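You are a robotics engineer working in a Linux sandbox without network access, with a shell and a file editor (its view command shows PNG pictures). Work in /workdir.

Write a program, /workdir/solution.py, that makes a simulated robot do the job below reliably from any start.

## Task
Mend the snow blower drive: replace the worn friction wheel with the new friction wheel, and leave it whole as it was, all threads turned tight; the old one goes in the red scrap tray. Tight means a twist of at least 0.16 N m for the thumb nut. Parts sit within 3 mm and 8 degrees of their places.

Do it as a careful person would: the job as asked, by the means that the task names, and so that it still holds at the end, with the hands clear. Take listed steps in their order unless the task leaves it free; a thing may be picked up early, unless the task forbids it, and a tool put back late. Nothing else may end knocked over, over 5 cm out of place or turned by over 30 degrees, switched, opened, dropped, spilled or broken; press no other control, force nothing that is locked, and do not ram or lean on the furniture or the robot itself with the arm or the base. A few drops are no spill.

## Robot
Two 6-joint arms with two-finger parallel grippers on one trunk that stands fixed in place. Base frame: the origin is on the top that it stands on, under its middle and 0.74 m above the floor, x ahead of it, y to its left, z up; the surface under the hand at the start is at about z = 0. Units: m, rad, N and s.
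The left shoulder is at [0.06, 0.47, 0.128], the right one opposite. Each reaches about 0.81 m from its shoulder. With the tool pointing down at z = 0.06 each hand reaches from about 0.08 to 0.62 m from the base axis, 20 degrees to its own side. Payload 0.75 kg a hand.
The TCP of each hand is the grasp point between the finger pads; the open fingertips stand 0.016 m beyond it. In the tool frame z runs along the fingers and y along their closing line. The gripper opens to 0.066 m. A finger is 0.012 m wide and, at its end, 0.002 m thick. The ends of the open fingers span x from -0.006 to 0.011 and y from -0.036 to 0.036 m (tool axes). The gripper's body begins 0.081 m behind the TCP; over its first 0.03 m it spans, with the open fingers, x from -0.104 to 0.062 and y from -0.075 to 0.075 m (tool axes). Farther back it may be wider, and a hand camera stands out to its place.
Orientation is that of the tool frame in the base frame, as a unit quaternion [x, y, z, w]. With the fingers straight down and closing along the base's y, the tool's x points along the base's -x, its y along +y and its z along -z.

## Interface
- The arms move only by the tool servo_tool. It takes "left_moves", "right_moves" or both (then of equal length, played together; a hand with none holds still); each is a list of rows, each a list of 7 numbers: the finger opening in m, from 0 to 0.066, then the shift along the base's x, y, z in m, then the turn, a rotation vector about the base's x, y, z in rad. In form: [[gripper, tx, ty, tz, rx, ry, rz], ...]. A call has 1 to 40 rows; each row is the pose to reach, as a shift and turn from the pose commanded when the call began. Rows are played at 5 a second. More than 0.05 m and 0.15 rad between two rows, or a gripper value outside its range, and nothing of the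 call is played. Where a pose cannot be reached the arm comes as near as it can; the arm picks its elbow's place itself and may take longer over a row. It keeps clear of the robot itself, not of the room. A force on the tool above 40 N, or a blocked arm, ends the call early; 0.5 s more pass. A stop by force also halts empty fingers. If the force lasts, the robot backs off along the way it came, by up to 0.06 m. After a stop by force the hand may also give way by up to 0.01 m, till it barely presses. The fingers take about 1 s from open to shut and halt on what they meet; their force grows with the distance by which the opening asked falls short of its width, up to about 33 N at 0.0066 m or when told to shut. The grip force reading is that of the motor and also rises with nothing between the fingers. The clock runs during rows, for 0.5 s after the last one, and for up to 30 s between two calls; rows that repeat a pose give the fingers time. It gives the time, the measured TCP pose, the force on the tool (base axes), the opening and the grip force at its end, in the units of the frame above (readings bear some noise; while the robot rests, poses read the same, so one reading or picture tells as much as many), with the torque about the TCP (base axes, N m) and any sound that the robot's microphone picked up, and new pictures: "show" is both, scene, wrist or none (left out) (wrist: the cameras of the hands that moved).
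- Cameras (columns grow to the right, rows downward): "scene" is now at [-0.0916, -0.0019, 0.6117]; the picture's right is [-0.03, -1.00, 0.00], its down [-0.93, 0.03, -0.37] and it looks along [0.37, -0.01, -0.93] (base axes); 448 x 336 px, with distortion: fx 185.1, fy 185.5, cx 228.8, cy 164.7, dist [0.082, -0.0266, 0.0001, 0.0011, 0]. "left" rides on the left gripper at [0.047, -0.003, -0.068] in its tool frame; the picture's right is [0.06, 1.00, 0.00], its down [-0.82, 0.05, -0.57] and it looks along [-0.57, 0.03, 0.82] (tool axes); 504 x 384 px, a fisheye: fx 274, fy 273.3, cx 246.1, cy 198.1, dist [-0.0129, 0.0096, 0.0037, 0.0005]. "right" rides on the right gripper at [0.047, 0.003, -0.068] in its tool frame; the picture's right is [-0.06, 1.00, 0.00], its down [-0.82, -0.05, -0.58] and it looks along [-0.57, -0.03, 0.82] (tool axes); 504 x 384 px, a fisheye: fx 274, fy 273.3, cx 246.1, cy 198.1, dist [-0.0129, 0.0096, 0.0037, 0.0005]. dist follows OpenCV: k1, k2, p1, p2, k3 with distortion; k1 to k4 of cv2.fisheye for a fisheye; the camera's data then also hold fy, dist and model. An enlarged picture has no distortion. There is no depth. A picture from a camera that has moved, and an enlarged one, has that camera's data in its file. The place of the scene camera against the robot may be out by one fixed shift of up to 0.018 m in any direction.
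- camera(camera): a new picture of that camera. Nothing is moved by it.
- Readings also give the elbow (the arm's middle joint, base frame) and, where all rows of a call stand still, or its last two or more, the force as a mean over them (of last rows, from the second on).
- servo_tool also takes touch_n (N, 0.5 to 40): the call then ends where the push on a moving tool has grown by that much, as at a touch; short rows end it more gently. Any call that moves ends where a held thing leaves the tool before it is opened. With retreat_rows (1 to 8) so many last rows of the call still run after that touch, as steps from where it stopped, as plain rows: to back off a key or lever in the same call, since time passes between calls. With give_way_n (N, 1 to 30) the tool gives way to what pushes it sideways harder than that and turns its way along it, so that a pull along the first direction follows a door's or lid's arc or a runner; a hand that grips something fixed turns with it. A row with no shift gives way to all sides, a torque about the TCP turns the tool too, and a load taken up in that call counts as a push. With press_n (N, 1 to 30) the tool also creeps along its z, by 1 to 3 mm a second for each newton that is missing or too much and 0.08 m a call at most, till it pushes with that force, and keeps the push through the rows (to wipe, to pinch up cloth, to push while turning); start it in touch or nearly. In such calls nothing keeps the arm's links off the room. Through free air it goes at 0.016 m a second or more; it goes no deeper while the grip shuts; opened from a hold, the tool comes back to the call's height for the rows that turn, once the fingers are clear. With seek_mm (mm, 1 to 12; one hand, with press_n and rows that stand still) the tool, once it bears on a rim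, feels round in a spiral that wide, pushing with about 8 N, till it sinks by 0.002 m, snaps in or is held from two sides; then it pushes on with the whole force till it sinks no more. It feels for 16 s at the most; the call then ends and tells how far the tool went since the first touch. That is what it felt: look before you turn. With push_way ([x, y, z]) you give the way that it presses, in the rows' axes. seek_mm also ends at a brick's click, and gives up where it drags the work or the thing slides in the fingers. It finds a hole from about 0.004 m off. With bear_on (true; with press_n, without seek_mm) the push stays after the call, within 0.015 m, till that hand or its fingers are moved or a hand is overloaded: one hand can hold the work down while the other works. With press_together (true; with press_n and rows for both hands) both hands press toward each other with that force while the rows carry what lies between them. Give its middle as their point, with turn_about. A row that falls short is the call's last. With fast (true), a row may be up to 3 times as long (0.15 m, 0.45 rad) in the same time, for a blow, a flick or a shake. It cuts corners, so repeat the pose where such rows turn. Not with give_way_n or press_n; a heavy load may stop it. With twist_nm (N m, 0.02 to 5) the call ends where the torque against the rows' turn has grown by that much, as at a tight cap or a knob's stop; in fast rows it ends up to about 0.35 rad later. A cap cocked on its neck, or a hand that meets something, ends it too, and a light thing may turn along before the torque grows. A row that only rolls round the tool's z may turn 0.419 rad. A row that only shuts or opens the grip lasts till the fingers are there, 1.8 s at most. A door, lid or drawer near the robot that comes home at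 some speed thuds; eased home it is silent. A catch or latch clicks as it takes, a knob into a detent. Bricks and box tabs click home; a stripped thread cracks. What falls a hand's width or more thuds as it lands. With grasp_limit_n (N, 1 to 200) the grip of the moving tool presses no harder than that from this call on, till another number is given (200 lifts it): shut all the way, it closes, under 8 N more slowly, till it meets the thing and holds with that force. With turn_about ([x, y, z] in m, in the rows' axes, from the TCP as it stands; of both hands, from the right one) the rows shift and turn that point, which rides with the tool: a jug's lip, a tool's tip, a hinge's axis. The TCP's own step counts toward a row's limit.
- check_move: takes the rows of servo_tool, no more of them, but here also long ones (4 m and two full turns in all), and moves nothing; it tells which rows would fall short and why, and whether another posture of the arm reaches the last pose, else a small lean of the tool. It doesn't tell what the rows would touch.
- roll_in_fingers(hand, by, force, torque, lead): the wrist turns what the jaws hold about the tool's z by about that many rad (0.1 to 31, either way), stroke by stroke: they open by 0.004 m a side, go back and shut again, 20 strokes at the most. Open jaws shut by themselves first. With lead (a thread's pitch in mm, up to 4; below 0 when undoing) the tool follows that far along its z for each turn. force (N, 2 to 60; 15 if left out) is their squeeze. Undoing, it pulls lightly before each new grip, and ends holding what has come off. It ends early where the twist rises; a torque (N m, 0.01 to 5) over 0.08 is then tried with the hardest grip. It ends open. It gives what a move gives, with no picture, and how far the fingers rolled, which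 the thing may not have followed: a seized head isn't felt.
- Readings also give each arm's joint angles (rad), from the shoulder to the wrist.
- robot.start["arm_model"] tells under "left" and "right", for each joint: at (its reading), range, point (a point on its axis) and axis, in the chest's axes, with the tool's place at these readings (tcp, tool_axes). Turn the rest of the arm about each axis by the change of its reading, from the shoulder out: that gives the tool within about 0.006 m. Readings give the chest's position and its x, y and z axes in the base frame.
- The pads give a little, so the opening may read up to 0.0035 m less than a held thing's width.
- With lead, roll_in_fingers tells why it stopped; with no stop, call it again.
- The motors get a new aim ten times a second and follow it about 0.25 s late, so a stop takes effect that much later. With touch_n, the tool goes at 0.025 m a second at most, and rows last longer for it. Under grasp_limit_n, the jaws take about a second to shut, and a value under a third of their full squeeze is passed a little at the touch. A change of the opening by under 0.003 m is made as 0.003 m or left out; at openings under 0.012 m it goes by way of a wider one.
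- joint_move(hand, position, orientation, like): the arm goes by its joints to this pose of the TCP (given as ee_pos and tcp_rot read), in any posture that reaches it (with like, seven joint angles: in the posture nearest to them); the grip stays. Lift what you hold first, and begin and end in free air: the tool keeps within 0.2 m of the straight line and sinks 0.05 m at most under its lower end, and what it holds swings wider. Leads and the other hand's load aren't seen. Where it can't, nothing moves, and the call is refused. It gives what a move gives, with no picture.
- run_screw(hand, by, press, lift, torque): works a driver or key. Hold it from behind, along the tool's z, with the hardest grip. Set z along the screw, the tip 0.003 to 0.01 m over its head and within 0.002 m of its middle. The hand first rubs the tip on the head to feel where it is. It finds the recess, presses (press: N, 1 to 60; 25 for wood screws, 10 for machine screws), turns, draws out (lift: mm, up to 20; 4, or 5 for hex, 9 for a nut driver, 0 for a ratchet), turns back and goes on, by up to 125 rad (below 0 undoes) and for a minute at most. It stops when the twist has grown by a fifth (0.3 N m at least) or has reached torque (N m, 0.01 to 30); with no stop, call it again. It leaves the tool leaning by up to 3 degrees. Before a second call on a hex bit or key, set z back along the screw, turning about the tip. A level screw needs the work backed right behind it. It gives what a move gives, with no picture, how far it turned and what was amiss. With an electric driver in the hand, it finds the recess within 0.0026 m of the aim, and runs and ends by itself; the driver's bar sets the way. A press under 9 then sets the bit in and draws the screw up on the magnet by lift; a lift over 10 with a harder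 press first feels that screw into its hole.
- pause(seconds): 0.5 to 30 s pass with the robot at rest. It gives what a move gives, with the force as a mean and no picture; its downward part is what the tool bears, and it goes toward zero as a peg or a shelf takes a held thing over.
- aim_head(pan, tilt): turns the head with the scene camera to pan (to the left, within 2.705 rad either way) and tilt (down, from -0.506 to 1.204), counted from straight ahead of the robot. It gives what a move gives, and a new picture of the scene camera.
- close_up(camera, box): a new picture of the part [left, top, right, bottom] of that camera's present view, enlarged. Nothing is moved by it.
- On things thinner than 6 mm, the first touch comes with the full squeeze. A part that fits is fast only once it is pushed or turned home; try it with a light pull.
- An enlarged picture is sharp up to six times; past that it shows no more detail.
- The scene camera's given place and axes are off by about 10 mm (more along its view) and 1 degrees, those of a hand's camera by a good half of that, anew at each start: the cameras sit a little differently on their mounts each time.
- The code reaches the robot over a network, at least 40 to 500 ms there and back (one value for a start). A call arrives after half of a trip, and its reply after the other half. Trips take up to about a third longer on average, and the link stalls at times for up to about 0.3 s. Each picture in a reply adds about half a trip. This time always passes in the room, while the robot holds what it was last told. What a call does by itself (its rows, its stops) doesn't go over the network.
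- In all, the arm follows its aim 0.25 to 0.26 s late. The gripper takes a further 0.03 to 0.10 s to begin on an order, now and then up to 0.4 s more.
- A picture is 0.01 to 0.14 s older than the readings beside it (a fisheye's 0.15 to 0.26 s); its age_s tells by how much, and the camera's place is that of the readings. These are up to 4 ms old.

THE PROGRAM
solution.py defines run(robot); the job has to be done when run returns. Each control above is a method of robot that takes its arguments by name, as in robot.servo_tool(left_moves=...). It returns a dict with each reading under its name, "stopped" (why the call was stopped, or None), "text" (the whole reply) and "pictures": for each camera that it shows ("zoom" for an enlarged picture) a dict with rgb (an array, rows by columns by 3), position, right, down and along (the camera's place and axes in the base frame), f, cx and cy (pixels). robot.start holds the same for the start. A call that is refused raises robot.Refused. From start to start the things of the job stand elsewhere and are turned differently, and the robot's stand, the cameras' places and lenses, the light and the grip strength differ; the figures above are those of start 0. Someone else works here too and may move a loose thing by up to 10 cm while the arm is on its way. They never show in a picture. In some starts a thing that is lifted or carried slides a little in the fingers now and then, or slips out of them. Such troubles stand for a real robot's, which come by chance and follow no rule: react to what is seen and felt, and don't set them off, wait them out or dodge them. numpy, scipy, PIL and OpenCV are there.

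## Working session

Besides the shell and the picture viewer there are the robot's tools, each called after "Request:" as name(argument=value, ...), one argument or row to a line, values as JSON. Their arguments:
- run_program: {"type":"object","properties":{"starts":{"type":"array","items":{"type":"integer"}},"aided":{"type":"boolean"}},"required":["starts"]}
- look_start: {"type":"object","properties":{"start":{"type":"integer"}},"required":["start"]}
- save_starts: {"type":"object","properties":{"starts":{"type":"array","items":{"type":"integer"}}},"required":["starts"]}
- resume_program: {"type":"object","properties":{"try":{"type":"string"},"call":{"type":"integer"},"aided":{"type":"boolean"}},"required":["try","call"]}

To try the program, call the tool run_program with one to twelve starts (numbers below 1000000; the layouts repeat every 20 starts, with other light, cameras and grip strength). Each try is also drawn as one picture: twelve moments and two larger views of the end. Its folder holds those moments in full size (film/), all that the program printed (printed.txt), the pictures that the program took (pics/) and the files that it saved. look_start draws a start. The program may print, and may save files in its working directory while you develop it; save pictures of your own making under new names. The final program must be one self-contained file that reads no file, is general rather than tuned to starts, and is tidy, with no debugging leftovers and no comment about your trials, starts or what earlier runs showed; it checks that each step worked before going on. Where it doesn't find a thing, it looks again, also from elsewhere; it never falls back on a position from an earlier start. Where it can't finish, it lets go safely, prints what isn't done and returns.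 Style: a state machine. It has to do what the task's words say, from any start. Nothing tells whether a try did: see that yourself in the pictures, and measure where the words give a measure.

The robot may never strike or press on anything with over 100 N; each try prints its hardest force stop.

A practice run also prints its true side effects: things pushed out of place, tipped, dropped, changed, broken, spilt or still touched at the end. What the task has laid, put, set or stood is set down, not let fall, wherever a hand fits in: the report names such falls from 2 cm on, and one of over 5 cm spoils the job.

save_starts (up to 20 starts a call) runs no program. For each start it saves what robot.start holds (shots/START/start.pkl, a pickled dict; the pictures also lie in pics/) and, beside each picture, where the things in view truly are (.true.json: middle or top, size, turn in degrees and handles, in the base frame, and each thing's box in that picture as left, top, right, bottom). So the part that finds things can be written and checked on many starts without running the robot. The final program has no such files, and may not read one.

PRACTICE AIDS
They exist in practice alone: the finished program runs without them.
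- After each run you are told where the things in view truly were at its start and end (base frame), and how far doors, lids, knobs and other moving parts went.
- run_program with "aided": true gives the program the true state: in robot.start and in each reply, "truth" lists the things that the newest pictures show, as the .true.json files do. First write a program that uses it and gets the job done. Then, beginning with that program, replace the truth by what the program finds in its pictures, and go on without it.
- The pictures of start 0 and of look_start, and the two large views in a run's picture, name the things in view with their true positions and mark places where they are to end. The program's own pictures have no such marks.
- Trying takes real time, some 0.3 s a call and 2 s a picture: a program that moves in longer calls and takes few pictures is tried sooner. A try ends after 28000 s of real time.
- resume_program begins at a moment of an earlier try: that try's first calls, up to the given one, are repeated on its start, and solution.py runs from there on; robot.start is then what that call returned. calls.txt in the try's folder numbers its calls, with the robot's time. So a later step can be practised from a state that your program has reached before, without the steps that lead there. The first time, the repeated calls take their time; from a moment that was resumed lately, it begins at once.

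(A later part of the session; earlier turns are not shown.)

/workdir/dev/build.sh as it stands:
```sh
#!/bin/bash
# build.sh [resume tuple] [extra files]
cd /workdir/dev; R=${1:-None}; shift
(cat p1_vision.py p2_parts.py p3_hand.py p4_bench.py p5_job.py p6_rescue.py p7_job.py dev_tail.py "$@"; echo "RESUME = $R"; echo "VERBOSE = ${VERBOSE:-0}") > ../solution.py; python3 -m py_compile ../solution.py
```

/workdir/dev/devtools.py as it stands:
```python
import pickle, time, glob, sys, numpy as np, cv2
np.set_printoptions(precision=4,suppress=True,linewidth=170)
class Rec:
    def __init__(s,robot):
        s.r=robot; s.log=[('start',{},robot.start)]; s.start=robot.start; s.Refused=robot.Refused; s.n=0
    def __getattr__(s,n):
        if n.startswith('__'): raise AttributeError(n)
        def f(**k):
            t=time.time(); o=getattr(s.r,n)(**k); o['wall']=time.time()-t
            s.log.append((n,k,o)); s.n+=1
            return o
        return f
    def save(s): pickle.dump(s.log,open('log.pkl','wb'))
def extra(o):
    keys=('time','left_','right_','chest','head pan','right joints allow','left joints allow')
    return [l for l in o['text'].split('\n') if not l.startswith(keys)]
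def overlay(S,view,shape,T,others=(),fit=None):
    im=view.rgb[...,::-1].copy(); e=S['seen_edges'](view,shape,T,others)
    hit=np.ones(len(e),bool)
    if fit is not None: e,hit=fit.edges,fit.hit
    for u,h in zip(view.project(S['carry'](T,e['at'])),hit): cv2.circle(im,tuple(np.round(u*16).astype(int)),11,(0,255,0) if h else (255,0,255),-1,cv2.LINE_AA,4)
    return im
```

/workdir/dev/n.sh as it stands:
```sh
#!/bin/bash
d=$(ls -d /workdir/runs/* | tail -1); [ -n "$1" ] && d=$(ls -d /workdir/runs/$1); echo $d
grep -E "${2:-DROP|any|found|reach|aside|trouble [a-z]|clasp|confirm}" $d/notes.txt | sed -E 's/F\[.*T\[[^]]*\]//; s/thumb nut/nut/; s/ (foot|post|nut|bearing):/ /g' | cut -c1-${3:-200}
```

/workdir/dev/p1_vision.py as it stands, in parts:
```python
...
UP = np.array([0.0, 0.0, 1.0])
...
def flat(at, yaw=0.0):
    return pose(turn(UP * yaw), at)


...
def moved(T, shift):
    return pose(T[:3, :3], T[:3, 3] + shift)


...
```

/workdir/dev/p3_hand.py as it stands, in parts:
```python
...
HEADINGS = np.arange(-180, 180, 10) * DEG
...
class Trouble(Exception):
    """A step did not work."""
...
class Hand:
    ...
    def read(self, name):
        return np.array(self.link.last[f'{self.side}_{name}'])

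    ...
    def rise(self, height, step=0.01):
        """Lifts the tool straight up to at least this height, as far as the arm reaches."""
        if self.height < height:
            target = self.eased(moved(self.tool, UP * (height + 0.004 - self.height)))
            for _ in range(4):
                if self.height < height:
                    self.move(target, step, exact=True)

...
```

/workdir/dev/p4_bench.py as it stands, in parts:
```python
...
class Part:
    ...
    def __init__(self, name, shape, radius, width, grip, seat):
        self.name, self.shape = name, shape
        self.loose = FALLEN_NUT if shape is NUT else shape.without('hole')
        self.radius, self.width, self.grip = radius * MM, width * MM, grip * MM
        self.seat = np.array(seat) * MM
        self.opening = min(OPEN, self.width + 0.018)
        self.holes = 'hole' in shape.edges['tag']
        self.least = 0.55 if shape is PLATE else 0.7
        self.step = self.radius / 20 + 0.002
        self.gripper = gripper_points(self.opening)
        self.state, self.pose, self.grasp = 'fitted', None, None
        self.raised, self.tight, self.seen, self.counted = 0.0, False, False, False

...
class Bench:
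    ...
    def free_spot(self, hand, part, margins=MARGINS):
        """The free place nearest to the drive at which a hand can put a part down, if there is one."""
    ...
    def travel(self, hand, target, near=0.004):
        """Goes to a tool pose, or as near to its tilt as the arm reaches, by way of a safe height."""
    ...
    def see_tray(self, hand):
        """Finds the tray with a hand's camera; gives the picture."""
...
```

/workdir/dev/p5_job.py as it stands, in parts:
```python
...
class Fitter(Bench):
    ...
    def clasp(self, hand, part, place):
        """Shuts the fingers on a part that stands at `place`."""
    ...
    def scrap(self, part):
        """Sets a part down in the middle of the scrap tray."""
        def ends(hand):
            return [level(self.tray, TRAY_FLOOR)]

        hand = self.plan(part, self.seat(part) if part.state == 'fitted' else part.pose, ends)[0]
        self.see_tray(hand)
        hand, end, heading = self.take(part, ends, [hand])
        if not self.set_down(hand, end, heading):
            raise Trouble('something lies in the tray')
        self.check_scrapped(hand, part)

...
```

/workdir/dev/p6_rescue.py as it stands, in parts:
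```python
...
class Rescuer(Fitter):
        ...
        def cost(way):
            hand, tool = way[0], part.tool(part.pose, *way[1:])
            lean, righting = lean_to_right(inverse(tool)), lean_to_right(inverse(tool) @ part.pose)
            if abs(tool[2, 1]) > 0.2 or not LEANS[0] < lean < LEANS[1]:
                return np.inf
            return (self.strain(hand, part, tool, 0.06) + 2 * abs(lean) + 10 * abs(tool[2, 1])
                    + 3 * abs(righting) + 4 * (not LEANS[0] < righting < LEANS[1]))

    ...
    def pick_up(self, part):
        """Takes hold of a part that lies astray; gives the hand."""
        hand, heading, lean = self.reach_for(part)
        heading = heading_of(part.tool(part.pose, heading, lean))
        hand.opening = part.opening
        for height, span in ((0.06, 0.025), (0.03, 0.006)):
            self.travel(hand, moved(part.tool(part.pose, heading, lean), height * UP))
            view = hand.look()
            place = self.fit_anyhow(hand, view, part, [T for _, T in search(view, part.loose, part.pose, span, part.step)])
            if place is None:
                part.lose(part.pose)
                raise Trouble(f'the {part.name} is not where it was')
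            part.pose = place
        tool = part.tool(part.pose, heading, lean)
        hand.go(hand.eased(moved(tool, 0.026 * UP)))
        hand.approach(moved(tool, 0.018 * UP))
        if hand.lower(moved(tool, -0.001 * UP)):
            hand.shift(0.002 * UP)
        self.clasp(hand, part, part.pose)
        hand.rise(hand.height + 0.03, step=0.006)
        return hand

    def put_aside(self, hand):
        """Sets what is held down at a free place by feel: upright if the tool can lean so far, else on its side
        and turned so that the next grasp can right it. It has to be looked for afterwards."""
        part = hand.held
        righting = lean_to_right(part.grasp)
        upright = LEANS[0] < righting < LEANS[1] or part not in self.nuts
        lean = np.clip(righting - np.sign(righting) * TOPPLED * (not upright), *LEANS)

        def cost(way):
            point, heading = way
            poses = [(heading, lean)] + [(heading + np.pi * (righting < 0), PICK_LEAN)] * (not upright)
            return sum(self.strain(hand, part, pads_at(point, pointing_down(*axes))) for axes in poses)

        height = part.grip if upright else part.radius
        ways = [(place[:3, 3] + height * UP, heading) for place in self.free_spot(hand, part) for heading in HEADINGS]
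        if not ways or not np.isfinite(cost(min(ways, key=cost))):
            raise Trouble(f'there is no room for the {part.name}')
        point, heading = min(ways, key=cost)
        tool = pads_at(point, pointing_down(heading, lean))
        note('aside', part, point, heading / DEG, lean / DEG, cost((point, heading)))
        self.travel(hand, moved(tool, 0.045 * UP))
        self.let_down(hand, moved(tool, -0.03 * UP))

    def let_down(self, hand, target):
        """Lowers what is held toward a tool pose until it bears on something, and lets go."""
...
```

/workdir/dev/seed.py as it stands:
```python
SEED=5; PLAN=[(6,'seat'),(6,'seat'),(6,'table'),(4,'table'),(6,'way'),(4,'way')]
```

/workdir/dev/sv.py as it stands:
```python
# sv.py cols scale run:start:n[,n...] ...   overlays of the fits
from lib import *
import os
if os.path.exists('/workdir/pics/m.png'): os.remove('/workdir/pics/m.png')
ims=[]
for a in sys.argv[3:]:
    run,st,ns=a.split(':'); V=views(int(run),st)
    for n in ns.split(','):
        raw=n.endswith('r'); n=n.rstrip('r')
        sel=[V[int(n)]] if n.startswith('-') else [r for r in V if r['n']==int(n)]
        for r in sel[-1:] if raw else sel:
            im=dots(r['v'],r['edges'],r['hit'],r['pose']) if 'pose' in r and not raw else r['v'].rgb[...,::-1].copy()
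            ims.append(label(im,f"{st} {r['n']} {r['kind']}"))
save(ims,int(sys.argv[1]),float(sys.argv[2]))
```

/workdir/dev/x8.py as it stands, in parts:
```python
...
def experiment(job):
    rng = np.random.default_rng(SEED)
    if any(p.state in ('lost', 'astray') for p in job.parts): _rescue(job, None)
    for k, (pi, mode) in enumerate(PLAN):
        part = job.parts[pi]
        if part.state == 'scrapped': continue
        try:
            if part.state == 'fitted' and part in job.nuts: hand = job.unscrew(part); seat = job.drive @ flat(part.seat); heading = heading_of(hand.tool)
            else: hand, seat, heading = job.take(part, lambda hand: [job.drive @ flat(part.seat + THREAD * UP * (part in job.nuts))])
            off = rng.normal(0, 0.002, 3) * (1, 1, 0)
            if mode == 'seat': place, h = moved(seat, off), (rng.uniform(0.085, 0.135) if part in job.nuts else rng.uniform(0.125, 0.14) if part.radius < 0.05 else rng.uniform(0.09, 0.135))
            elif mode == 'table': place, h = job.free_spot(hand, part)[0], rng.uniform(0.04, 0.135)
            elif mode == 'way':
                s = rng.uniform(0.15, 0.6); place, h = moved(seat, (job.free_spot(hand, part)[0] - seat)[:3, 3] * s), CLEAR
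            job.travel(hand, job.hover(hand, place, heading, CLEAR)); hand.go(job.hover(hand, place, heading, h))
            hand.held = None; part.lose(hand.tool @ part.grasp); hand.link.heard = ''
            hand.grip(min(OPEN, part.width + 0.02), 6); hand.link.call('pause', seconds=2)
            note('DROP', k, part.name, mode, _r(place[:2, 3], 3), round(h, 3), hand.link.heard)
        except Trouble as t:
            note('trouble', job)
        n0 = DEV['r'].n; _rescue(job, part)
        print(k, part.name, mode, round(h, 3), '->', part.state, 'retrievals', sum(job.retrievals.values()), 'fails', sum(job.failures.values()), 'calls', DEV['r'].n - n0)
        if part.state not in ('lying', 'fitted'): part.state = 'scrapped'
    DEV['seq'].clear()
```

```bash
cd /workdir/dev; python3 - <<'E'
def sub(f, a, b):
    s=open(f).read(); assert s.count(a)==1,(f,a,s.count(a)); open(f,'w').write(s.replace(a,b))
sub('p4_bench.py',"        self.state, self.pose, self.grasp = 'fitted', None, None\n","        self.state, self.pose, self.grasp, self.refuge = 'fitted', None, None, []\n")
sub('p4_bench.py',"""    of their pads on it, `seat` its place on the drive.\"\"\"""","""    of their pads on it, `seat` its place on the drive. `refuge` lists a place off the drive that has room for it.\"\"\"""")
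sub('p5_job.py',"        self.clasp(hand, part, part.pose)\n        hand.rise(hand.height + 0.03)\n","        self.clasp(hand, part, part.pose)\n        part.refuge = part.refuge or [part.pose]\n        hand.rise(hand.height + 0.03)\n")
sub('p5_job.py',"        self.see_tray(hand)\n        hand, end","        self.see_tray(hand)\n        part.refuge = ends(hand)\n        hand, end")
sub('p6_rescue.py',"""        ways = [(place[:3, 3] + height * UP, heading) for place in self.free_spot(hand, part) for heading in HEADINGS]
        if not ways or not np.isfinite(cost(min(ways, key=cost))):
            raise Trouble(f'there is no room for the {part.name}')
        point, heading = min(ways, key=cost)
""","""        ways = [(place[:3, 3] + height * UP, heading)
                for place in self.free_spot(hand, part) or part.refuge for heading in HEADINGS]
        if not ways:
            raise Trouble(f'there is no room for the {part.name}')
        point, heading = min(ways, key=cost)
""")
sub('p6_rescue.py',"        self.travel(hand, moved(tool, 0.045 * UP))\n        self.let_down(hand, moved(tool, -0.03 * UP))","        self.travel(hand, moved(tool, 0.045 * UP))\n        self.let_down(hand, moved(hand.tool, -0.075 * UP))")
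sub('x8.py',"job.free_spot(hand, part)[0], rng","(job.free_spot(hand, part) or part.refuge)[0], rng")
sub('x8.py',"(job.free_spot(hand, part)[0] - seat)","((job.free_spot(hand, part) or part.refuge)[0] - seat)")
sub('x8.py',"            job.travel(hand, job.hover","            if part.holes and mode == 'seat': place = place @ flat((0, 0, 0), 0.3)\n            job.travel(hand, job.hover")
E
echo "SEED=6; PLAN=[(6,'seat'),(6,'table'),(4,'table'),(6,'way'),(4,'way')]" > seed.py; ./build.sh "(27,17,387)" x8.py seed.py
```

```text
(no output)
```

Request:
resume_program(
  try="027_start17",
  call=387,
  aided=true,
)

```text
start 17: the program ran to its end; ended at 968 s after 123 calls; force stops 0; side effects: none; picture: runs/037_start17/film.png
truly, at the start (base frame, m): new friction wheel middle [0.209, -0.265, 0.012], turned 104.0 degrees; clamp plate middle [0.19, -0.05, 0.061], turned -90.0 degrees; thumb nut middle [0.24, -0.05, 0.073], turned -90.0 degrees; thumb nut middle [0.165, -0.007, 0.073], turned -90.0 degrees; thumb nut middle [0.165, -0.093, 0.073], turned -90.0 degrees; ball bearing middle [0.19, -0.05, 0.111], turned -90.0 degrees; worn friction wheel middle [0.19, -0.05, 0.062], turned -90.0 degrees; scrap top [0.18, 0.22, 0.004], turned -90.0 degrees; leaflet middle [0.391, 0.236, 0.133], turned -91.0 degrees; red scrap tray middle [0.18, 0.22, 0.013], turned -90.0 degrees
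truly, at the end (base frame, m): new friction wheel middle [0.19, -0.049, 0.082], turned 168.0 degrees; clamp plate middle [0.191, -0.183, 0.008], turned -102.0 degrees; thumb nut middle [0.36, -0.103, 0.017], turned 104.0 degrees; thumb nut middle [0.257, 0.533, 0.017], turned 41.0 degrees; thumb nut middle [0.395, -0.161, 0.017], turned -88.0 degrees; ball bearing middle [0.317, -0.168, 0.006], turned -92.0 degrees; worn friction wheel middle [0.176, 0.217, 0.016], turned -122.0 degrees; scrap top [0.18, 0.22, 0.004], turned -90.0 degrees; leaflet middle [0.391, 0.236, 0.133], turned -91.0 degrees; red scrap tray middle [0.18, 0.22, 0.013], turned -90.0 degrees
0 new wheel seat 0.107 -> fitted retrievals 0 fails 0 calls 5
    450 eased
While trying to get the hand clear: the left hand cannot reach [ 0.22 -0.27  0.16].
    451 eased<travel<put_aside<recover
While trying to get the hand clear: the left hand cannot reach [ 0.22 -0.27  0.16].
    452 eased<travel<put_aside
While trying to get the hand clear: the left hand cannot reach [ 0.22 -0.27  0.16].
    453 eased<travel<put_aside
While trying to get the hand clear: the left hand cannot reach [ 0.22 -0.27  0.16].
    454 eased<travel<put_aside
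While trying to get the hand clear: the left hand cannot reach [ 0.22 -0.27  0.16].
    455 eased<travel<put_aside
While trying to get the hand clear: the left hand cannot reach [ 0.22 -0.27  0.16].
    456 eased<travel<put_aside
Not done: screw the thumb nuts on tight; put the bearing on; push the bearing home; check the whole.
1 new wheel table 0.071 -> lost retrievals 0 fails 6 calls 22
    482 fetch
2 clamp plate table 0.071 -> lying retrievals 0 fails 0 calls 1
4 clamp plate way 0.135 -> lying retrievals 0 fails 0 calls 4
wall 92
```

```bash
cd /workdir/dev; ./n.sh "" "DROP|found|reach|aside|trouble [a-z]|confirm" | head -70
```

```text
/workdir/runs/037_start17
422 DROP 0 new wheel seat [0.203,-0.044] 0.107 
426 found new wheel fitted [199.9,-45.1,88.6] tilt 0 raised 22.6 [([0.189, -0.05, 0.082], 167.0, 0)]
450 trouble the left hand cannot reach [ 0.22 -0.27  0.16]
451 aside new wheel [219.7,-268.4,16.0] hd -180 lean 0 cost inf
451 trouble the left hand cannot reach [ 0.22 -0.27  0.16]
452 aside new wheel [219.7,-268.4,16.0] hd -180 lean 0 cost inf
452 trouble the left hand cannot reach [ 0.22 -0.27  0.16]
453 aside new wheel [219.7,-268.4,16.0] hd -180 lean 0 cost inf
453 trouble the left hand cannot reach [ 0.22 -0.27  0.16]
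454 aside new wheel [219.7,-268.4,16.0] hd -180 lean 0 cost inf
454 trouble the left hand cannot reach [ 0.22 -0.27  0.16]
455 aside new wheel [219.7,-268.4,16.0] hd -180 lean 0 cost inf
455 trouble the left hand cannot reach [ 0.22 -0.27  0.16]
456 aside new wheel [219.7,-268.4,16.0] hd -180 lean 0 cost inf
456 trouble the left hand cannot reach [ 0.22 -0.27  0.16]
456 aside new wheel [219.7,-268.4,16.0] hd -180 lean 0 cost inf
482 trouble the clamp plate has moved
506 DROP 4 clamp plate way [0.2,-0.15] 0.135 
509 found clamp plate lying [204.1,-179.6,13.3] tilt 1 raised 0.0 [([0.191, -0.183, 0.008], -102.0, 0)]
```

```bash
cd /workdir/dev; awk '$1>=470 && $1<=498' ../runs/037_start17/notes.txt | grep -v state | cut -c1-200; python3 sv.py 4 0.7 37:17:$(awk '$1>=470 && $1<=483 && $2=="see" {print $1}' ../runs/037_start17/notes.txt | paste -sd,)
```

```text
472 plan clamp plate right lean 0 cost 4.4 hd 10->30 end [0.201,-0.048,0.053]
478 see r 0.70 plate:0.70 x[-1.5,-1.4,-0.0,1.3,-0.4,-0.0] at[401.2,-285.0,-0.0] yaw-20.0 [([0.396, -0.28, 0.008], -112.0, 0)]
478 holes r 0.70 hole:1.00 plate:0.70 x[0.0,-0.0,-0.1,0.1,0.2,0.1] at[401.2,-285.1,-0.1] yaw-19.9 [([0.396, -0.28, 0.008], -112.0, 0)]
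478 plan clamp plate right lean 0 cost 4.0 hd 10->30 end [0.201,-0.048,0.053]
480 see r 0.71 plate:0.71 x[-0.2,-0.6,-0.1,0.1,0.1,-0.0] at[399.8,-287.2,-0.1] yaw-19.9 [([0.396, -0.28, 0.008], -112.0, 0)]
480 holes r 0.71 hole:1.00 plate:0.71 x[-0.0,-0.0,-0.1,-0.1,0.1,-0.0] at[399.8,-287.2,-0.2] yaw-19.9 [([0.396, -0.28, 0.008], -112.0, 0)]
482 see r 0.52 plate:0.52 x[-1.3,1.1,-0.1,0.0,-0.1,0.0] at[399.2,-285.8,-0.1] yaw-19.9 [([0.396, -0.28, 0.008], -112.0, 0)]
482 trouble the clamp plate has moved
482 trouble # F[-1.0,-0.2,-1.0] T[0.03,-0.02,0.08] w66.0  
482 trouble [('new frict', [0.19, -0.05, 0.082], 0), ('clamp pla', [0.396, -0.28, 0.008], 0), ('thumb nut', [0.36, -0.103, 0.017], 0), ('thumb nut', [0.257, 0.533, 0.017], 0), ('thumb nut', [0.395, -0
483 plan clamp plate right lean 0 cost 4.0 hd 10->30 end [0.201,-0.048,0.053]
485 see r 0.73 plate:0.73 x[-1.6,-2.9,-0.2,-0.4,-0.2,0.0] at[400.1,-286.9,-0.2] yaw-19.9 [([0.396, -0.28, 0.008], -112.0, 0)]
485 holes r 0.72 hole:1.00 plate:0.72 x[0.0,-0.0,-0.0,0.0,0.1,-0.0] at[400.1,-286.9,-0.3] yaw-19.9 [([0.396, -0.28, 0.008], -112.0, 0)]
488 see r 0.59 plate:0.59 x[-2.2,-2.6,0.7,0.1,0.4,0.0] at[399.8,-285.5,0.7] yaw-19.9 [([0.396, -0.28, 0.008], -112.0, 0)]
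488 holes r 0.59 hole:1.00 plate:0.59 x[-0.0,-0.2,-0.1,0.4,-0.0,0.6] at[399.7,-285.6,0.7] yaw-19.4 [([0.396, -0.28, 0.008], -112.0, 0)]
494 clasp clamp plate [400.5,-284.3,19.3] F[-0.4,0.7,7.9] T[-0.23,0.13,-0.08] w51.3   [([0.396, -0.28, 0.008], -112.0, 0)]
497 held r 0.96 hole:0.98 plate:0.96 x[-0.2,0.0,0.3,-0.3,0.5,-0.1] pad[-0.6,0.0,-0.9] axis[-0.7,-0.3]
```

View /workdir/pics/m.png

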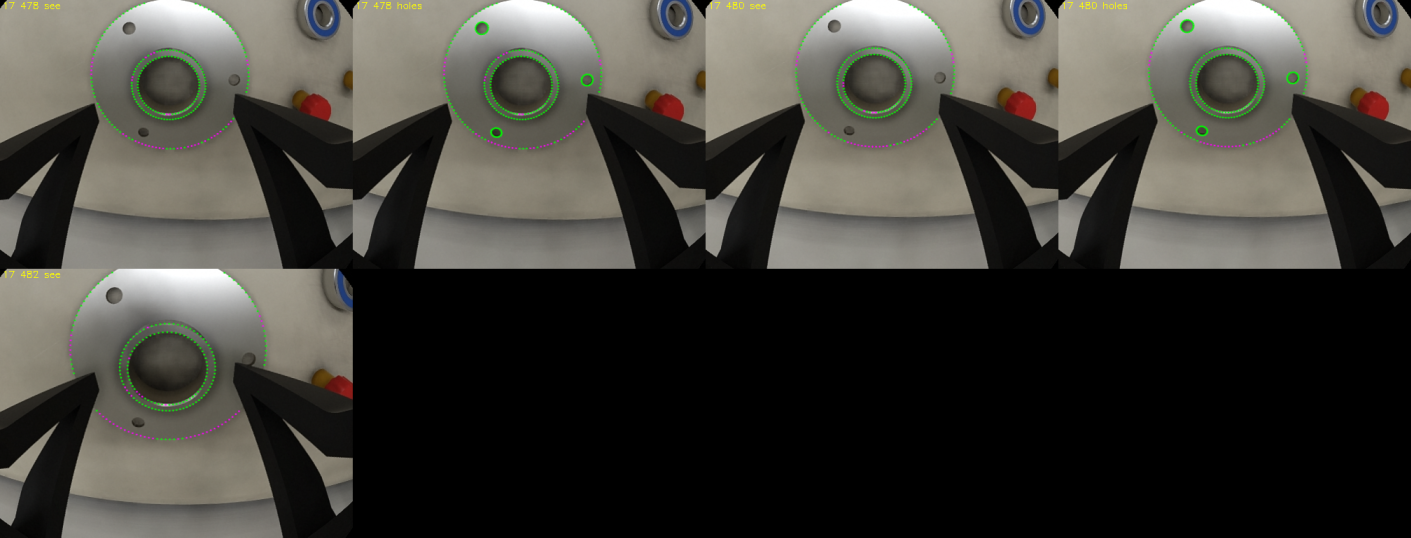

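```bash
cd /workdir/dev; ls; wc -l p*.py dev_tail.py; cat build.sh; cat p1_vision.py
```

```text
__pycache__
a1.py
a2.py
a3.py
a4.py
ba.py
ba2.py
bak1
build.sh
crop.py
dev_tail.py
devtools.py
fing.py
g2.py
g3.py
geo.py
h.py
je.py
jr.py
lib.py
mounts.pkl
mv.py
n.sh
old_p3_hand.py
old_p4_job.py
p1_vision.py
p2_parts.py
p3_hand.py
p4_bench.py
p5_job.py
p6_rescue.py
p7_job.py
resid.py
room.py
seed.py
show.py
sv.py
t1.py
t10.py
t11.py
t12.py
t13.py
t2.py
t3.py
t4.py
t5.py
t6.py
t7.py
t8.py
t9.py
v.py
x1.py
x2.py
x3.py
x4.py
x5.py
x6.py
x7.py
x8.py
xbase.py
  373 p1_vision.py
   86 p2_parts.py
  367 p3_hand.py
  360 p4_bench.py
  344 p5_job.py
  172 p6_rescue.py
  180 p7_job.py
  101 dev_tail.py
 1983 total
#!/bin/bash
# build.sh [resume tuple] [extra files]
cd /workdir/dev; R=${1:-None}; shift
(cat p1_vision.py p2_parts.py p3_hand.py p4_bench.py p5_job.py p6_rescue.py p7_job.py dev_tail.py "$@"; echo "RESUME = $R"; echo "VERBOSE = ${VERBOSE:-0}") > ../solution.py; python3 -m py_compile ../solution.py
from collections import Counter
from contextlib import suppress
from enum import Enum

import cv2
import numpy as np
from scipy.spatial.transform import Rotation

MM = 1e-3
DEG = np.pi / 180
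UP = np.array([0.0, 0.0, 1.0])


# ---------------------------------------------------------------- rigid motions

def pose(rot=None, at=(0, 0, 0)):
    T = np.eye(4)
    if rot is not None:
        T[:3, :3] = rot
    T[:3, 3] = at
    return T


def inverse(T):
    return pose(T[:3, :3].T, -T[:3, :3].T @ T[:3, 3])


def turn(vector):
    return Rotation.from_rotvec(vector).as_matrix()


def rotvec(T):
    return Rotation.from_matrix(T[:3, :3]).as_rotvec()


def onto(a, b):
    """The least turn that takes direction a to direction b."""
    axis = np.cross(a, b)
    return turn(unit(axis) * np.arctan2(norm(axis), a @ b))


def carry(T, points):
    return np.asarray(points, float) @ T[:3, :3].T + T[:3, 3]


def motion(x):
    return pose(turn(x[3:]), x[:3])


def flat(at, yaw=0.0):
    return pose(turn(UP * yaw), at)


def yaw_of(T):
    return np.arctan2(T[1, 0], T[0, 0])


def tilt_of(T):
    return np.arccos(np.clip(T[2, 2], -1, 1))


def moved(T, shift):
    return pose(T[:3, :3], T[:3, 3] + shift)


def difference(A, B):
    """The shift and the turn (base axes) that take pose B to pose A."""
    return np.r_[A[:3, 3] - B[:3, 3], rotvec(A[:3, :3] @ B[:3, :3].T)]


def displaced(T, x):
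    return pose(turn(x[3:]) @ T[:3, :3], T[:3, 3] + x[:3])


def wrap(angle, period=2 * np.pi):
    return (angle + period / 2) % period - period / 2


def norm(v):
    return np.linalg.norm(v, axis=-1)


def unit(v):
    return v / (norm(v)[..., None] + 1e-12)


# ---------------------------------------------------------------- pictures

class View:
    """A picture with its camera. `place` is the camera's pose in the base frame."""

    def __init__(self, picture):
        self.rgb = picture['rgb']
        axes = np.array([picture['right'], picture['down'], picture['along']], float).T
        self.place = pose(Rotation.from_matrix(axes).as_matrix(), picture['position'])
        self.f = np.array([picture['f'], picture.get('fy', picture['f'])])
        self.c = np.array([picture['cx'], picture['cy']])
        self.model = picture.get('model')
        self.dist = np.array(picture.get('dist', np.zeros(5)), float)
        self.fingers = None
        self.cues = {}

    def pixels(self, points):
        """Projects points given in the camera's frame."""
        xy, z, k = points[..., :2], points[..., 2:], self.dist
        if self.model == 'fisheye':
            r = norm(xy)[..., None] + 1e-12
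            a = np.arctan2(r, z)
            b = a * a
            q = xy / r * a * (1 + b * (k[0] + b * (k[1] + b * (k[2] + b * k[3]))))
        else:
            q = xy / np.maximum(z, 1e-4)
            if self.model:
                b = np.minimum((q * q).sum(-1, keepdims=True), 2.5)
                q = q * (1 + b * (k[0] + b * k[1]) + 2 * (q @ k[[3, 2]])[..., None]) + b * k[[3, 2]]
        return q * self.f + self.c

    def rays(self, uv):
        """Directions, in the base frame, in which these pixels look."""
        uv = np.asarray(uv, float).reshape(-1, 1, 2)
        K = np.array([[self.f[0], 0, self.c[0]], [0, self.f[1], self.c[1]], [0, 0, 1]])
        if self.model == 'fisheye':
            q = cv2.fisheye.undistortPoints(uv, K, self.dist[:4])
        else:
            q = cv2.undistortPoints(uv, K, self.dist)
        return unit(np.c_[q.reshape(-1, 2), np.ones(len(q))]) @ self.place[:3, :3].T

    def project(self, points):
        return self.pixels(carry(inverse(self.place), points))

    def on_level(self, uv, z):
        d, eye = self.rays(uv), self.place[:3, 3]
        return eye + d * ((z - eye[2]) / np.minimum(d[:, 2], -1e-3))[:, None]

    def shows(self, points):
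        """Which points (base frame) lie inside the picture and not behind the hand's own fingers."""
        local = carry(inverse(self.place), points)
        uv = self.pixels(local)
        size = np.array(self.rgb.shape[1::-1])
        seen = (local[..., 2] > 0.01) & (uv > 4).all(-1) & (uv < size - 5).all(-1)
        if self.fingers is not None:
            for planes in self.fingers:
                seen &= (unit(local) @ planes.T < -0.012).any(-1)
        return seen

    def cue(self, name):
        """The picture as one number a pixel: how light, red, blue or golden it is."""
        if name not in self.cues:
            r, g, b = cv2.split(cv2.GaussianBlur(self.rgb.astype(np.float32), (0, 0), 0.7))
            around = cv2.GaussianBlur(r + g + b + 90, (0, 0), 6 if self.model == 'fisheye' else 1)
            self.cues[name] = {'light': lambda: np.sqrt((r + g + b) / 3 + 4) / 6,
                               'red': lambda: 2.5 * (r - g) / around,
                               'blue': lambda: 2.5 * (b - r) / around,
                               'gold': lambda: 3.5 * (g - b) / around}[name]()
        return self.cues[name]

    def sample(self, name, uv):
        uv = uv.astype(np.float32)
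        return cv2.remap(self.cue(name), uv[..., 0], uv[..., 1], cv2.INTER_LINEAR,
                         borderMode=cv2.BORDER_REPLICATE)


CUES = ('light', 'red', 'blue', 'gold')
EDGE = np.dtype([('at', float, 3), ('along', float, 3), ('out', float, 3), ('cue', int), ('sign', int),
                 ('rank', int), ('side', int), ('tag', 'U8')])
NEAR, FAR = 1, -1


def edge(at, along, out, cue, sign, rank=0, side=0, tag=''):
    """Points of an outline. sign is +1 where the cue falls outward, -1 where it rises, 0 for either.
    Rank 0 is used to find a thing, higher ranks only to refine; some edges show only on one side."""
    e = np.zeros(len(at), EDGE)
    e['at'], e['along'], e['out'] = at, along, out
    e['cue'], e['sign'], e['rank'], e['side'], e['tag'] = CUES.index(cue), sign, rank, side, tag
    return e


def ring(radius, z, cue, sign, rank=0, side=0, at=(0, 0), tag='', bevel=0):
    """A level circle; lengths in mm. `bevel` is +1 for the upper rim of a body seen from all sides, -1 the lower."""
    a = np.linspace(0, 2 * np.pi, int(np.clip(3 * radius, 24, 120)), endpoint=False)
    out = np.c_[np.cos(a), np.sin(a), 0 * a]
    return edge((np.r_[at, z] + radius * out) * MM, np.cross(UP, out), unit(out + bevel * UP),
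                cue, sign, rank, side, tag)


def line(a, b, out, count, cue, sign, rank=0, side=0, tag=''):
    """A straight edge; lengths in mm."""
    a, b = np.array(a, float), np.array(b, float)
    share = (np.arange(count)[:, None] + 1) / (count + 1)
    return edge((a + (b - a) * share) * MM, unit(b - a), out, cue, sign, rank, side, tag)


class Shape:
    """What can be seen of a thing: its edges, the upright tubes (x, y, bore, radius, foot, top; mm)
    that make up its body, and the posts (x, y, radius, foot, top, cue, sign, rank) whose sides show."""

    def __init__(self, edges=(), tubes=(), posts=()):
        self.edges = np.concatenate([np.zeros(0, EDGE), *edges])
        self.tubes, self.posts = list(tubes), list(posts)

    def __add__(self, other):
        return Shape([self.edges, other.edges], self.tubes + other.tubes, self.posts + other.posts)

    def shifted(self, x, y, z):
        edges = self.edges.copy()
        edges['at'] += np.array([x, y, z]) * MM
        return Shape([edges], [(a + x, b + y, c, d, e + z, f + z) for a, b, c, d, e, f in self.tubes],
                     [(a + x, b + y, c, d + z, e + z, *rest) for a, b, c, d, e, *rest in self.posts])

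    def without(self, *tags):
        return Shape([self.edges[~np.isin(self.edges['tag'], tags)]], self.tubes, self.posts)

    def hides(self, points, eye):
        """Which points the body hides from the eye (all in the shape's frame)."""
        hidden = np.zeros(len(points), bool)
        d = eye - points
        rise = np.where(np.abs(d[:, 2]) < 1e-9, 1e-9, d[:, 2])
        skin = 0.2 * MM
        for x, y, bore, radius, foot, top in np.reshape(self.tubes, (-1, 6)) * MM:
            ends = (np.array([[foot + skin], [top - skin]]) - points[:, 2]) / rise
            t0, t1 = np.clip(np.sort(ends, axis=0), 0, 1)
            q = points[:, :2] - (x, y)
            nearest = np.clip(-(q * d[:, :2]).sum(1) / (norm(d[:, :2]) ** 2 + 1e-12), t0, t1)
            r0, r1, least = (norm(q + d[:, :2] * t[:, None]) for t in (t0, t1, nearest))
            hidden |= (t1 > t0) & (least < radius - skin) & (np.maximum(r0, r1) > (bore + skin) * (bore > 0))
        return hidden

    def outline(self, eye):
        """The edges that can be seen from the eye (in the shape's frame)."""
        edges = [self.edges]
        for x, y, radius, foot, top, cue, sign, rank in self.posts:
            to_eye = eye[:2] / MM - (x, y)
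            if norm(to_eye) > 1.5 * radius:
                for side in (-1, 1):
                    a = np.arctan2(to_eye[1], to_eye[0]) + side * np.arccos(radius / norm(to_eye))
                    out = np.array([np.cos(a), np.sin(a), 0])
                    edges.append(line((x, y, foot) + radius * out, (x, y, top) + radius * out, out,
                                      int(np.clip(top - foot, 4, 20) // 1.5), cue, sign, rank, tag='post'))
        e = np.concatenate(edges)
        to_eye = eye - e['at']
        e = e[e['side'] * to_eye[:, 2] * (to_eye * e['out'])[:, :2].sum(1) >= 0]
        return e[~self.hides(e['at'], eye)]


def seen_edges(view, shape, T, others=()):
    """The edges of a shape at pose T that the picture should show; `others` are (shape, pose) in the way."""
    eye = view.place[:3, 3]
    e = shape.outline(carry(inverse(T), eye))
    points = carry(T, e['at'])
    keep = view.shows(points)
    for other, place in others:
        keep &= ~other.hides(carry(inverse(place), points), carry(inverse(place), eye))
    return e[keep]


def measure(view, e, T, reach):
    """Looks across each expected edge for the real one; gives its pixel, the normal and whether it was found."""
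    uv = view.project(carry(T, e['at']))
    along = unit(view.project(carry(T, e['at'] + 1e-4 * e['along'])) - uv)
    normal = along[:, ::-1] * (1, -1)
    normal *= np.sign(((view.project(carry(T, e['at'] + 1e-4 * e['out'])) - uv) * normal).sum(1))[:, None]
    t = np.arange(-int(2 * reach) - 3, int(2 * reach) + 4) / 2
    profile = np.zeros((len(e), len(t)))
    for cue in np.unique(e['cue']):
        k = e['cue'] == cue
        profile[k] = view.sample(CUES[cue], uv[k, None] + normal[k, None] * t[:, None])
    step, t = (profile[:, :-4] - profile[:, 4:]) / 2, t[2:-2]
    step = np.where(e['sign'][:, None] == 0, np.abs(step), step * e['sign'][:, None])
    peak = (step[:, 1:-1] >= step[:, :-2]) & (step[:, 1:-1] >= step[:, 2:])
    best = np.argmax((step * (1 - 0.4 * (t / reach) ** 2))[:, 1:-1] * peak, axis=1) + 1
    a, b, c = (step[np.arange(len(e)), best + i] for i in (-1, 0, 1))
    found = (b > 0.02) & (b >= a) & (b >= c)
    offset = t[best] + 0.25 * (a - c) / np.minimum(a - 2 * b + c, -1e-6)
    return uv + normal * (offset * found)[:, None], normal, found


class Fit:
    """Moves a shape from a guessed pose until its edges lie on those in one or more pictures.

    `spread` is how far the guess may be off: shifts and turns in the frame `pivot`.
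    `slack` is how far (m) an edge may lie from its guessed place."""

    def __init__(self, views, shapes, guess, spread, pivot=None, slack=0.006, others=()):
        views, shapes = (x if isinstance(x, list) else [x] for x in (views, shapes))
        pivot = guess if pivot is None else pivot
        self.place = lambda x: pivot @ motion(x) @ inverse(pivot) @ guess
        prior = np.diag(1 / np.square(spread))
        x = np.zeros(6)
        centre = carry(guess, shapes[0].edges['at'].mean(0))
        zoom = views[0].f[0] / norm(centre - views[0].place[:3, 3])
        finest = max(2.0, 0.0009 * zoom)
        reaches = [max(3.0, slack * zoom)]
        while reaches[-1] > finest:
            reaches.append(max(finest, reaches[-1] * 0.62))
        for reach in reaches + [finest]:
            rank = 0 if reach > 3.5 * finest else 1 if reach > 1.5 * finest else 2
            sets = []
            for view, shape in zip(views, shapes):
                e = seen_edges(view, shape, self.place(x), others)
                e = e[e['rank'] <= rank]
                if len(e):
                    sets.append((view, e, *measure(view, e, self.place(x), reach)))
            if not sets:
                break
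            found = np.concatenate([s[4] for s in sets])
            for scale in np.array([0.6, 0.3, 0.22]) * reach:
                r = self.misses(sets, x)
                J = np.array([self.misses(sets, x + h) - r for h in 1e-6 * np.eye(6)]).T * 1e6
                weighted = J.T * found / (scale ** 2 + r ** 2) / 4
                x = x - np.linalg.solve(weighted @ J + prior, weighted @ r + prior @ x)
        self.x, self.pose = x, self.place(x)
        self.edges, self.hit, self.doubt = np.zeros(0, EDGE), np.zeros(0, bool), np.array(spread)
        if sets:
            self.edges = np.concatenate([s[1] for s in sets])
            self.hit = found & (np.abs(self.misses(sets, x)) < 0.75 * finest)
            self.doubt = np.sqrt(np.diag(np.linalg.inv(weighted @ J + prior)))

    def misses(self, sets, x):
        T = self.place(x)
        return np.concatenate([((view.project(carry(T, e['at'])) - uv) * normal).sum(1)
                               for view, e, uv, normal, _ in sets])

    def share(self, tag=None, least=12):
        """The share of the main edges, or of those with a tag, that were found where they belong."""
        k = self.edges['rank'] == 0 if tag is None else self.edges['tag'] == tag
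        return self.hit[k].sum() / max(k.sum(), least)


def contrast(view, e, points, width):
    """For each row of points (base frame) of the edges e, from -1 to 1: how well the picture bears them out."""
    inner, outer = (view.project(points + s * width * e['out']) for s in (-1, 1))
    seen = view.shows(points)
    score = np.zeros(points.shape[:-1])
    for cue in np.unique(e['cue']):
        k = e['cue'] == cue
        score[:, k] = view.sample(CUES[cue], inner[:, k]) - view.sample(CUES[cue], outer[:, k])
    score = np.where(e['sign'] == 0, np.abs(score) * 2, score * e['sign'])
    return (np.clip(score / 0.3, -1, 1) * seen).sum(1) / np.maximum(seen.sum(1), 0.6 * len(e))


def search(view, shape, guess, span, step, yaws=(0.0,), count=3):
    """Tries a shape at level shifts (and yaws) from a guessed pose; gives the best (score, pose) pairs."""
    ticks = np.arange(-span, span + step / 2, step)
    shifts = np.stack(np.meshgrid(ticks, ticks, [0.0]), -1).reshape(-1, 3)
    shifts = shifts[norm(shifts) <= span + step]
    found = []
    for yaw in yaws:
        T = guess @ flat((0, 0, 0), yaw)
        e = shape.outline(carry(inverse(T), view.place[:3, 3]))
        e = e[e['rank'] == 0]
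        e = e[::len(e) // 70 + 1]
        e['out'] = e['out'] @ T[:3, :3].T
        points = carry(T, e['at'])
        scores = np.concatenate([contrast(view, e, points + part[:, None], 0.8 * step)
                                 for part in np.array_split(shifts, len(shifts) // 3000 + 1)])
        found += [(scores[i], moved(T, shifts[i])) for i in np.argsort(-scores)[:40 * count]]
    best = []
    for score, T in sorted(found, key=lambda f: -f[0]):
        if len(best) < count and all(norm((T - other)[:3, 3]) > 4 * step for _, other in best):
            best.append((score, T))
    return best


def turn_to_holes(view, shape, T):
    """The pose T of a disc with three holes, turned so that they lie where the picture shows them."""
    holes = shape.edges[shape.edges['tag'] == 'hole']
    turned = [T @ flat((0, 0, 0), yaw) for yaw in np.arange(-60, 60, 1.5) * DEG]
    scores = []
    for place in turned:
        e = holes.copy()
        e['out'] = e['out'] @ place[:3, :3].T
        scores.append(contrast(view, e, carry(place, e['at'])[None], 1.2 * MM)[0])
    return turned[np.argmax(scores)]
```

```bash
cd /workdir/dev; cat p2_parts.py
```

```text
# ---------------------------------------------------------------- the parts (mm, each from its own underside)

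THIRD = 2 * np.pi / 3
STUDS = [(50 * np.cos(k * THIRD), 50 * np.sin(k * THIRD)) for k in range(3)]


def wheel_body(inside):
    return [(0, 0, 11.5, 20, 0, 24), (0, 0, 11.5, inside + 0.4, 0, 3), (0, 0, inside, 73, 0, 13.5)]


def nut_shape(rank):
    """The red head on its brass foot; the rank is that of all but the head's rims."""
    return Shape([ring(12.85, 31.6, 'red', 1, 0, FAR, tag='nut', bevel=1),
                  ring(12.85, 19.9, 'red', 1, 0, NEAR, tag='nut', bevel=-1),
                  ring(8, 0.3, 'gold', 1, rank, NEAR, tag='foot', bevel=-1)],
                 [(0, 0, 0, 12.85, 19.9, 32), (0, 0, 0, 8, 0, 20)],
                 [(0, 0, 13, 20, 31, 'red', 1, rank), (0, 0, 8, 0, 20, 'gold', 1, rank)])


BEARING = Shape([ring(16.95, 12, 'blue', 1, tag='bearing'), ring(12.0, 12, 'blue', -1, 1, tag='bearing'),
                 ring(20, 11.5, 'light', 0, 2, FAR)], [(0, 0, 8.7, 19.8, 0, 12)])
NUT, FALLEN_NUT = nut_shape(1), nut_shape(0)
PLATE = Shape([ring(61.5, 3, 'light', 0, tag='plate'), ring(25.6, 15.5, 'light', 0, 2),
               ring(21.3, 15.5, 'light', 0, 2),
               *(ring(4.6, 3, 'light', 0, 1, at=at, tag='hole') for at in STUDS)],
              [(0, 0, 21, 61.5, 0, 3), (0, 0, 21, 25.6, 0, 15.5)])
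WORN = Shape([ring(63.6, 3, 'red', 1, tag='worn'), ring(63.5, 13.4, 'red', 1, 0, NEAR, tag='worn'),
              ring(63.4, 13.4, 'light', -1, 2, FAR), ring(73.9, 13.4, 'light', 0, 2, FAR),
              ring(20, 23.3, 'light', 0, 2, tag='hub'), ring(11.8, 23.3, 'light', 0, 2, tag='hub')], wheel_body(63.6))
NEW = Shape([ring(64, 3, 'gold', 1, tag='new'), ring(64, 13.4, 'gold', 1, 0, NEAR, tag='new'),
             ring(75.2, 10.9, 'light', -1, 0, FAR, tag='tyre'), ring(75.4, 2, 'light', -1, 0, NEAR, tag='tyre'),
             ring(19.75, 23.6, 'light', 0, 2, tag='hub'), ring(12.5, 23.8, 'light', 0, 2, tag='hub'),
             *(ring(4.45, 2.3, 'gold', -1, 1, at=at, tag='hole') for at in STUDS)], wheel_body(64))
PLATE_ON_WORN = Shape([ring(61.5, 3, 'light', 1, tag='plate'), ring(25.6, 15.5, 'light', 0, 2)], PLATE.tubes)
PLATE_ON_NEW = Shape([ring(63.8, 0, 'light', 1, 2, tag='plate'), ring(64, 10.4, 'light', 1, 2, NEAR, tag='plate'),
                      ring(61.4, 2.9, 'gold', -1, 2, tag='rim'), ring(25.6, 15.5, 'light', 0, 2, tag='collar'),
                      ring(19.8, 20.2, 'gold', 1, 1, FAR, tag='hub')], PLATE.tubes)
SHAFT = Shape([ring(6.95, 119.3, 'light', 0, 2, tag='shaft'),
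               *(ring(3, 69.6, 'light', 0, 2, at=at, tag='stud') for at in STUDS)],
              [(0, 0, 0, 8.5, 50, 118), (0, 0, 0, 10.5, 50, 105), (0, 0, 0, 59.6, 44, 50)])
FLANGE = Shape([ring(59.6, 50, 'light', 0, tag='flange')])
SIDES = [np.array(v) for v in ((1, 0, 0), (0, 1, 0), (-1, 0, 0), (0, -1, 0))]
TRAY = Shape([line(95 * (out - along) + z * UP, 95 * (out + along) + z * UP, out, 24, 'red', 1, side=side)
              for out, along in zip(SIDES, SIDES[1:] + SIDES[:1]) for z, side in ((25, FAR), (1, NEAR))])
TRAY_WALL = Shape(tubes=[(0, 0, 85, 125, 0, 25)])
TOPPLED = 76.4 * DEG
NUT_ON_SIDE, NUT_ON_HEAD = pose(turn((0, TOPPLED, 0)), (-0.0253, 0, 0.0078)), pose(turn((0, np.pi, 0)), 0.032 * UP)

FINGER_TIP = [(9.1, 1.6, 15.2), (9.1, 0, 15.2), (-0.5, 0, 14.9)]
FINGER_SIDES = [((16.25, 16.85, -20), FINGER_TIP[0]), (FINGER_TIP[1], FINGER_TIP[2]),
                (FINGER_TIP[2], (-22.4, 6.05, -45))]
FINGER_INSIDE = np.array([3, 12, -15])


def finger_sides(width):
    """For each finger, the straight edges (tool frame, mm) of its outline in the hand's camera, and a point in it."""
    for side in (-1, 1):
        def put(p):
            return (np.array(p) + (0, width / MM / 2, 0)) * (1, side, 1)
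        yield [(put(a), put(b)) for a, b in FINGER_SIDES], put(FINGER_INSIDE)


def finger_planes(width, mount):
    """For each finger, the inward normals (camera frame) of the planes that bound what it hides."""
    for sides, inside in finger_sides(width):
        normals = np.array([unit(np.cross(*carry(inverse(mount), np.array(s) * MM))) for s in sides])
        yield normals * np.sign(normals @ carry(inverse(mount), inside * MM))[:, None]


def finger_shape(width, mount):
    edges = []
    for (sides, _), planes in zip(finger_sides(width), finger_planes(width, mount)):
        for (a, b), inward, count in zip(sides, planes, (25, 6, 25)):
            edges.append(line(a, b, -mount[:3, :3] @ inward, count, 'light', -1))
    return Shape(edges)


def gripper_points(opening):
    """Points (tool frame) on the outside of the open gripper, with some room to spare."""
    fingers = [(x, side * (opening / MM / 2 + y), 15 - up) for side in (-1, 1) for up in range(0, 96, 8)
               for x in np.linspace(-4 - 0.37 * up, 12 + 0.2 * up, 4) for y in (0, 5 + 0.43 * up)]
    body = [(x, y, -78) for x in np.linspace(-108, 66, 13) for y in np.linspace(-78, 78, 12)]
    camera = [(x, y, -50) for x in (45, 70) for y in (-20, 0, 20)]
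    return np.array(fingers + body + camera) * MM
```

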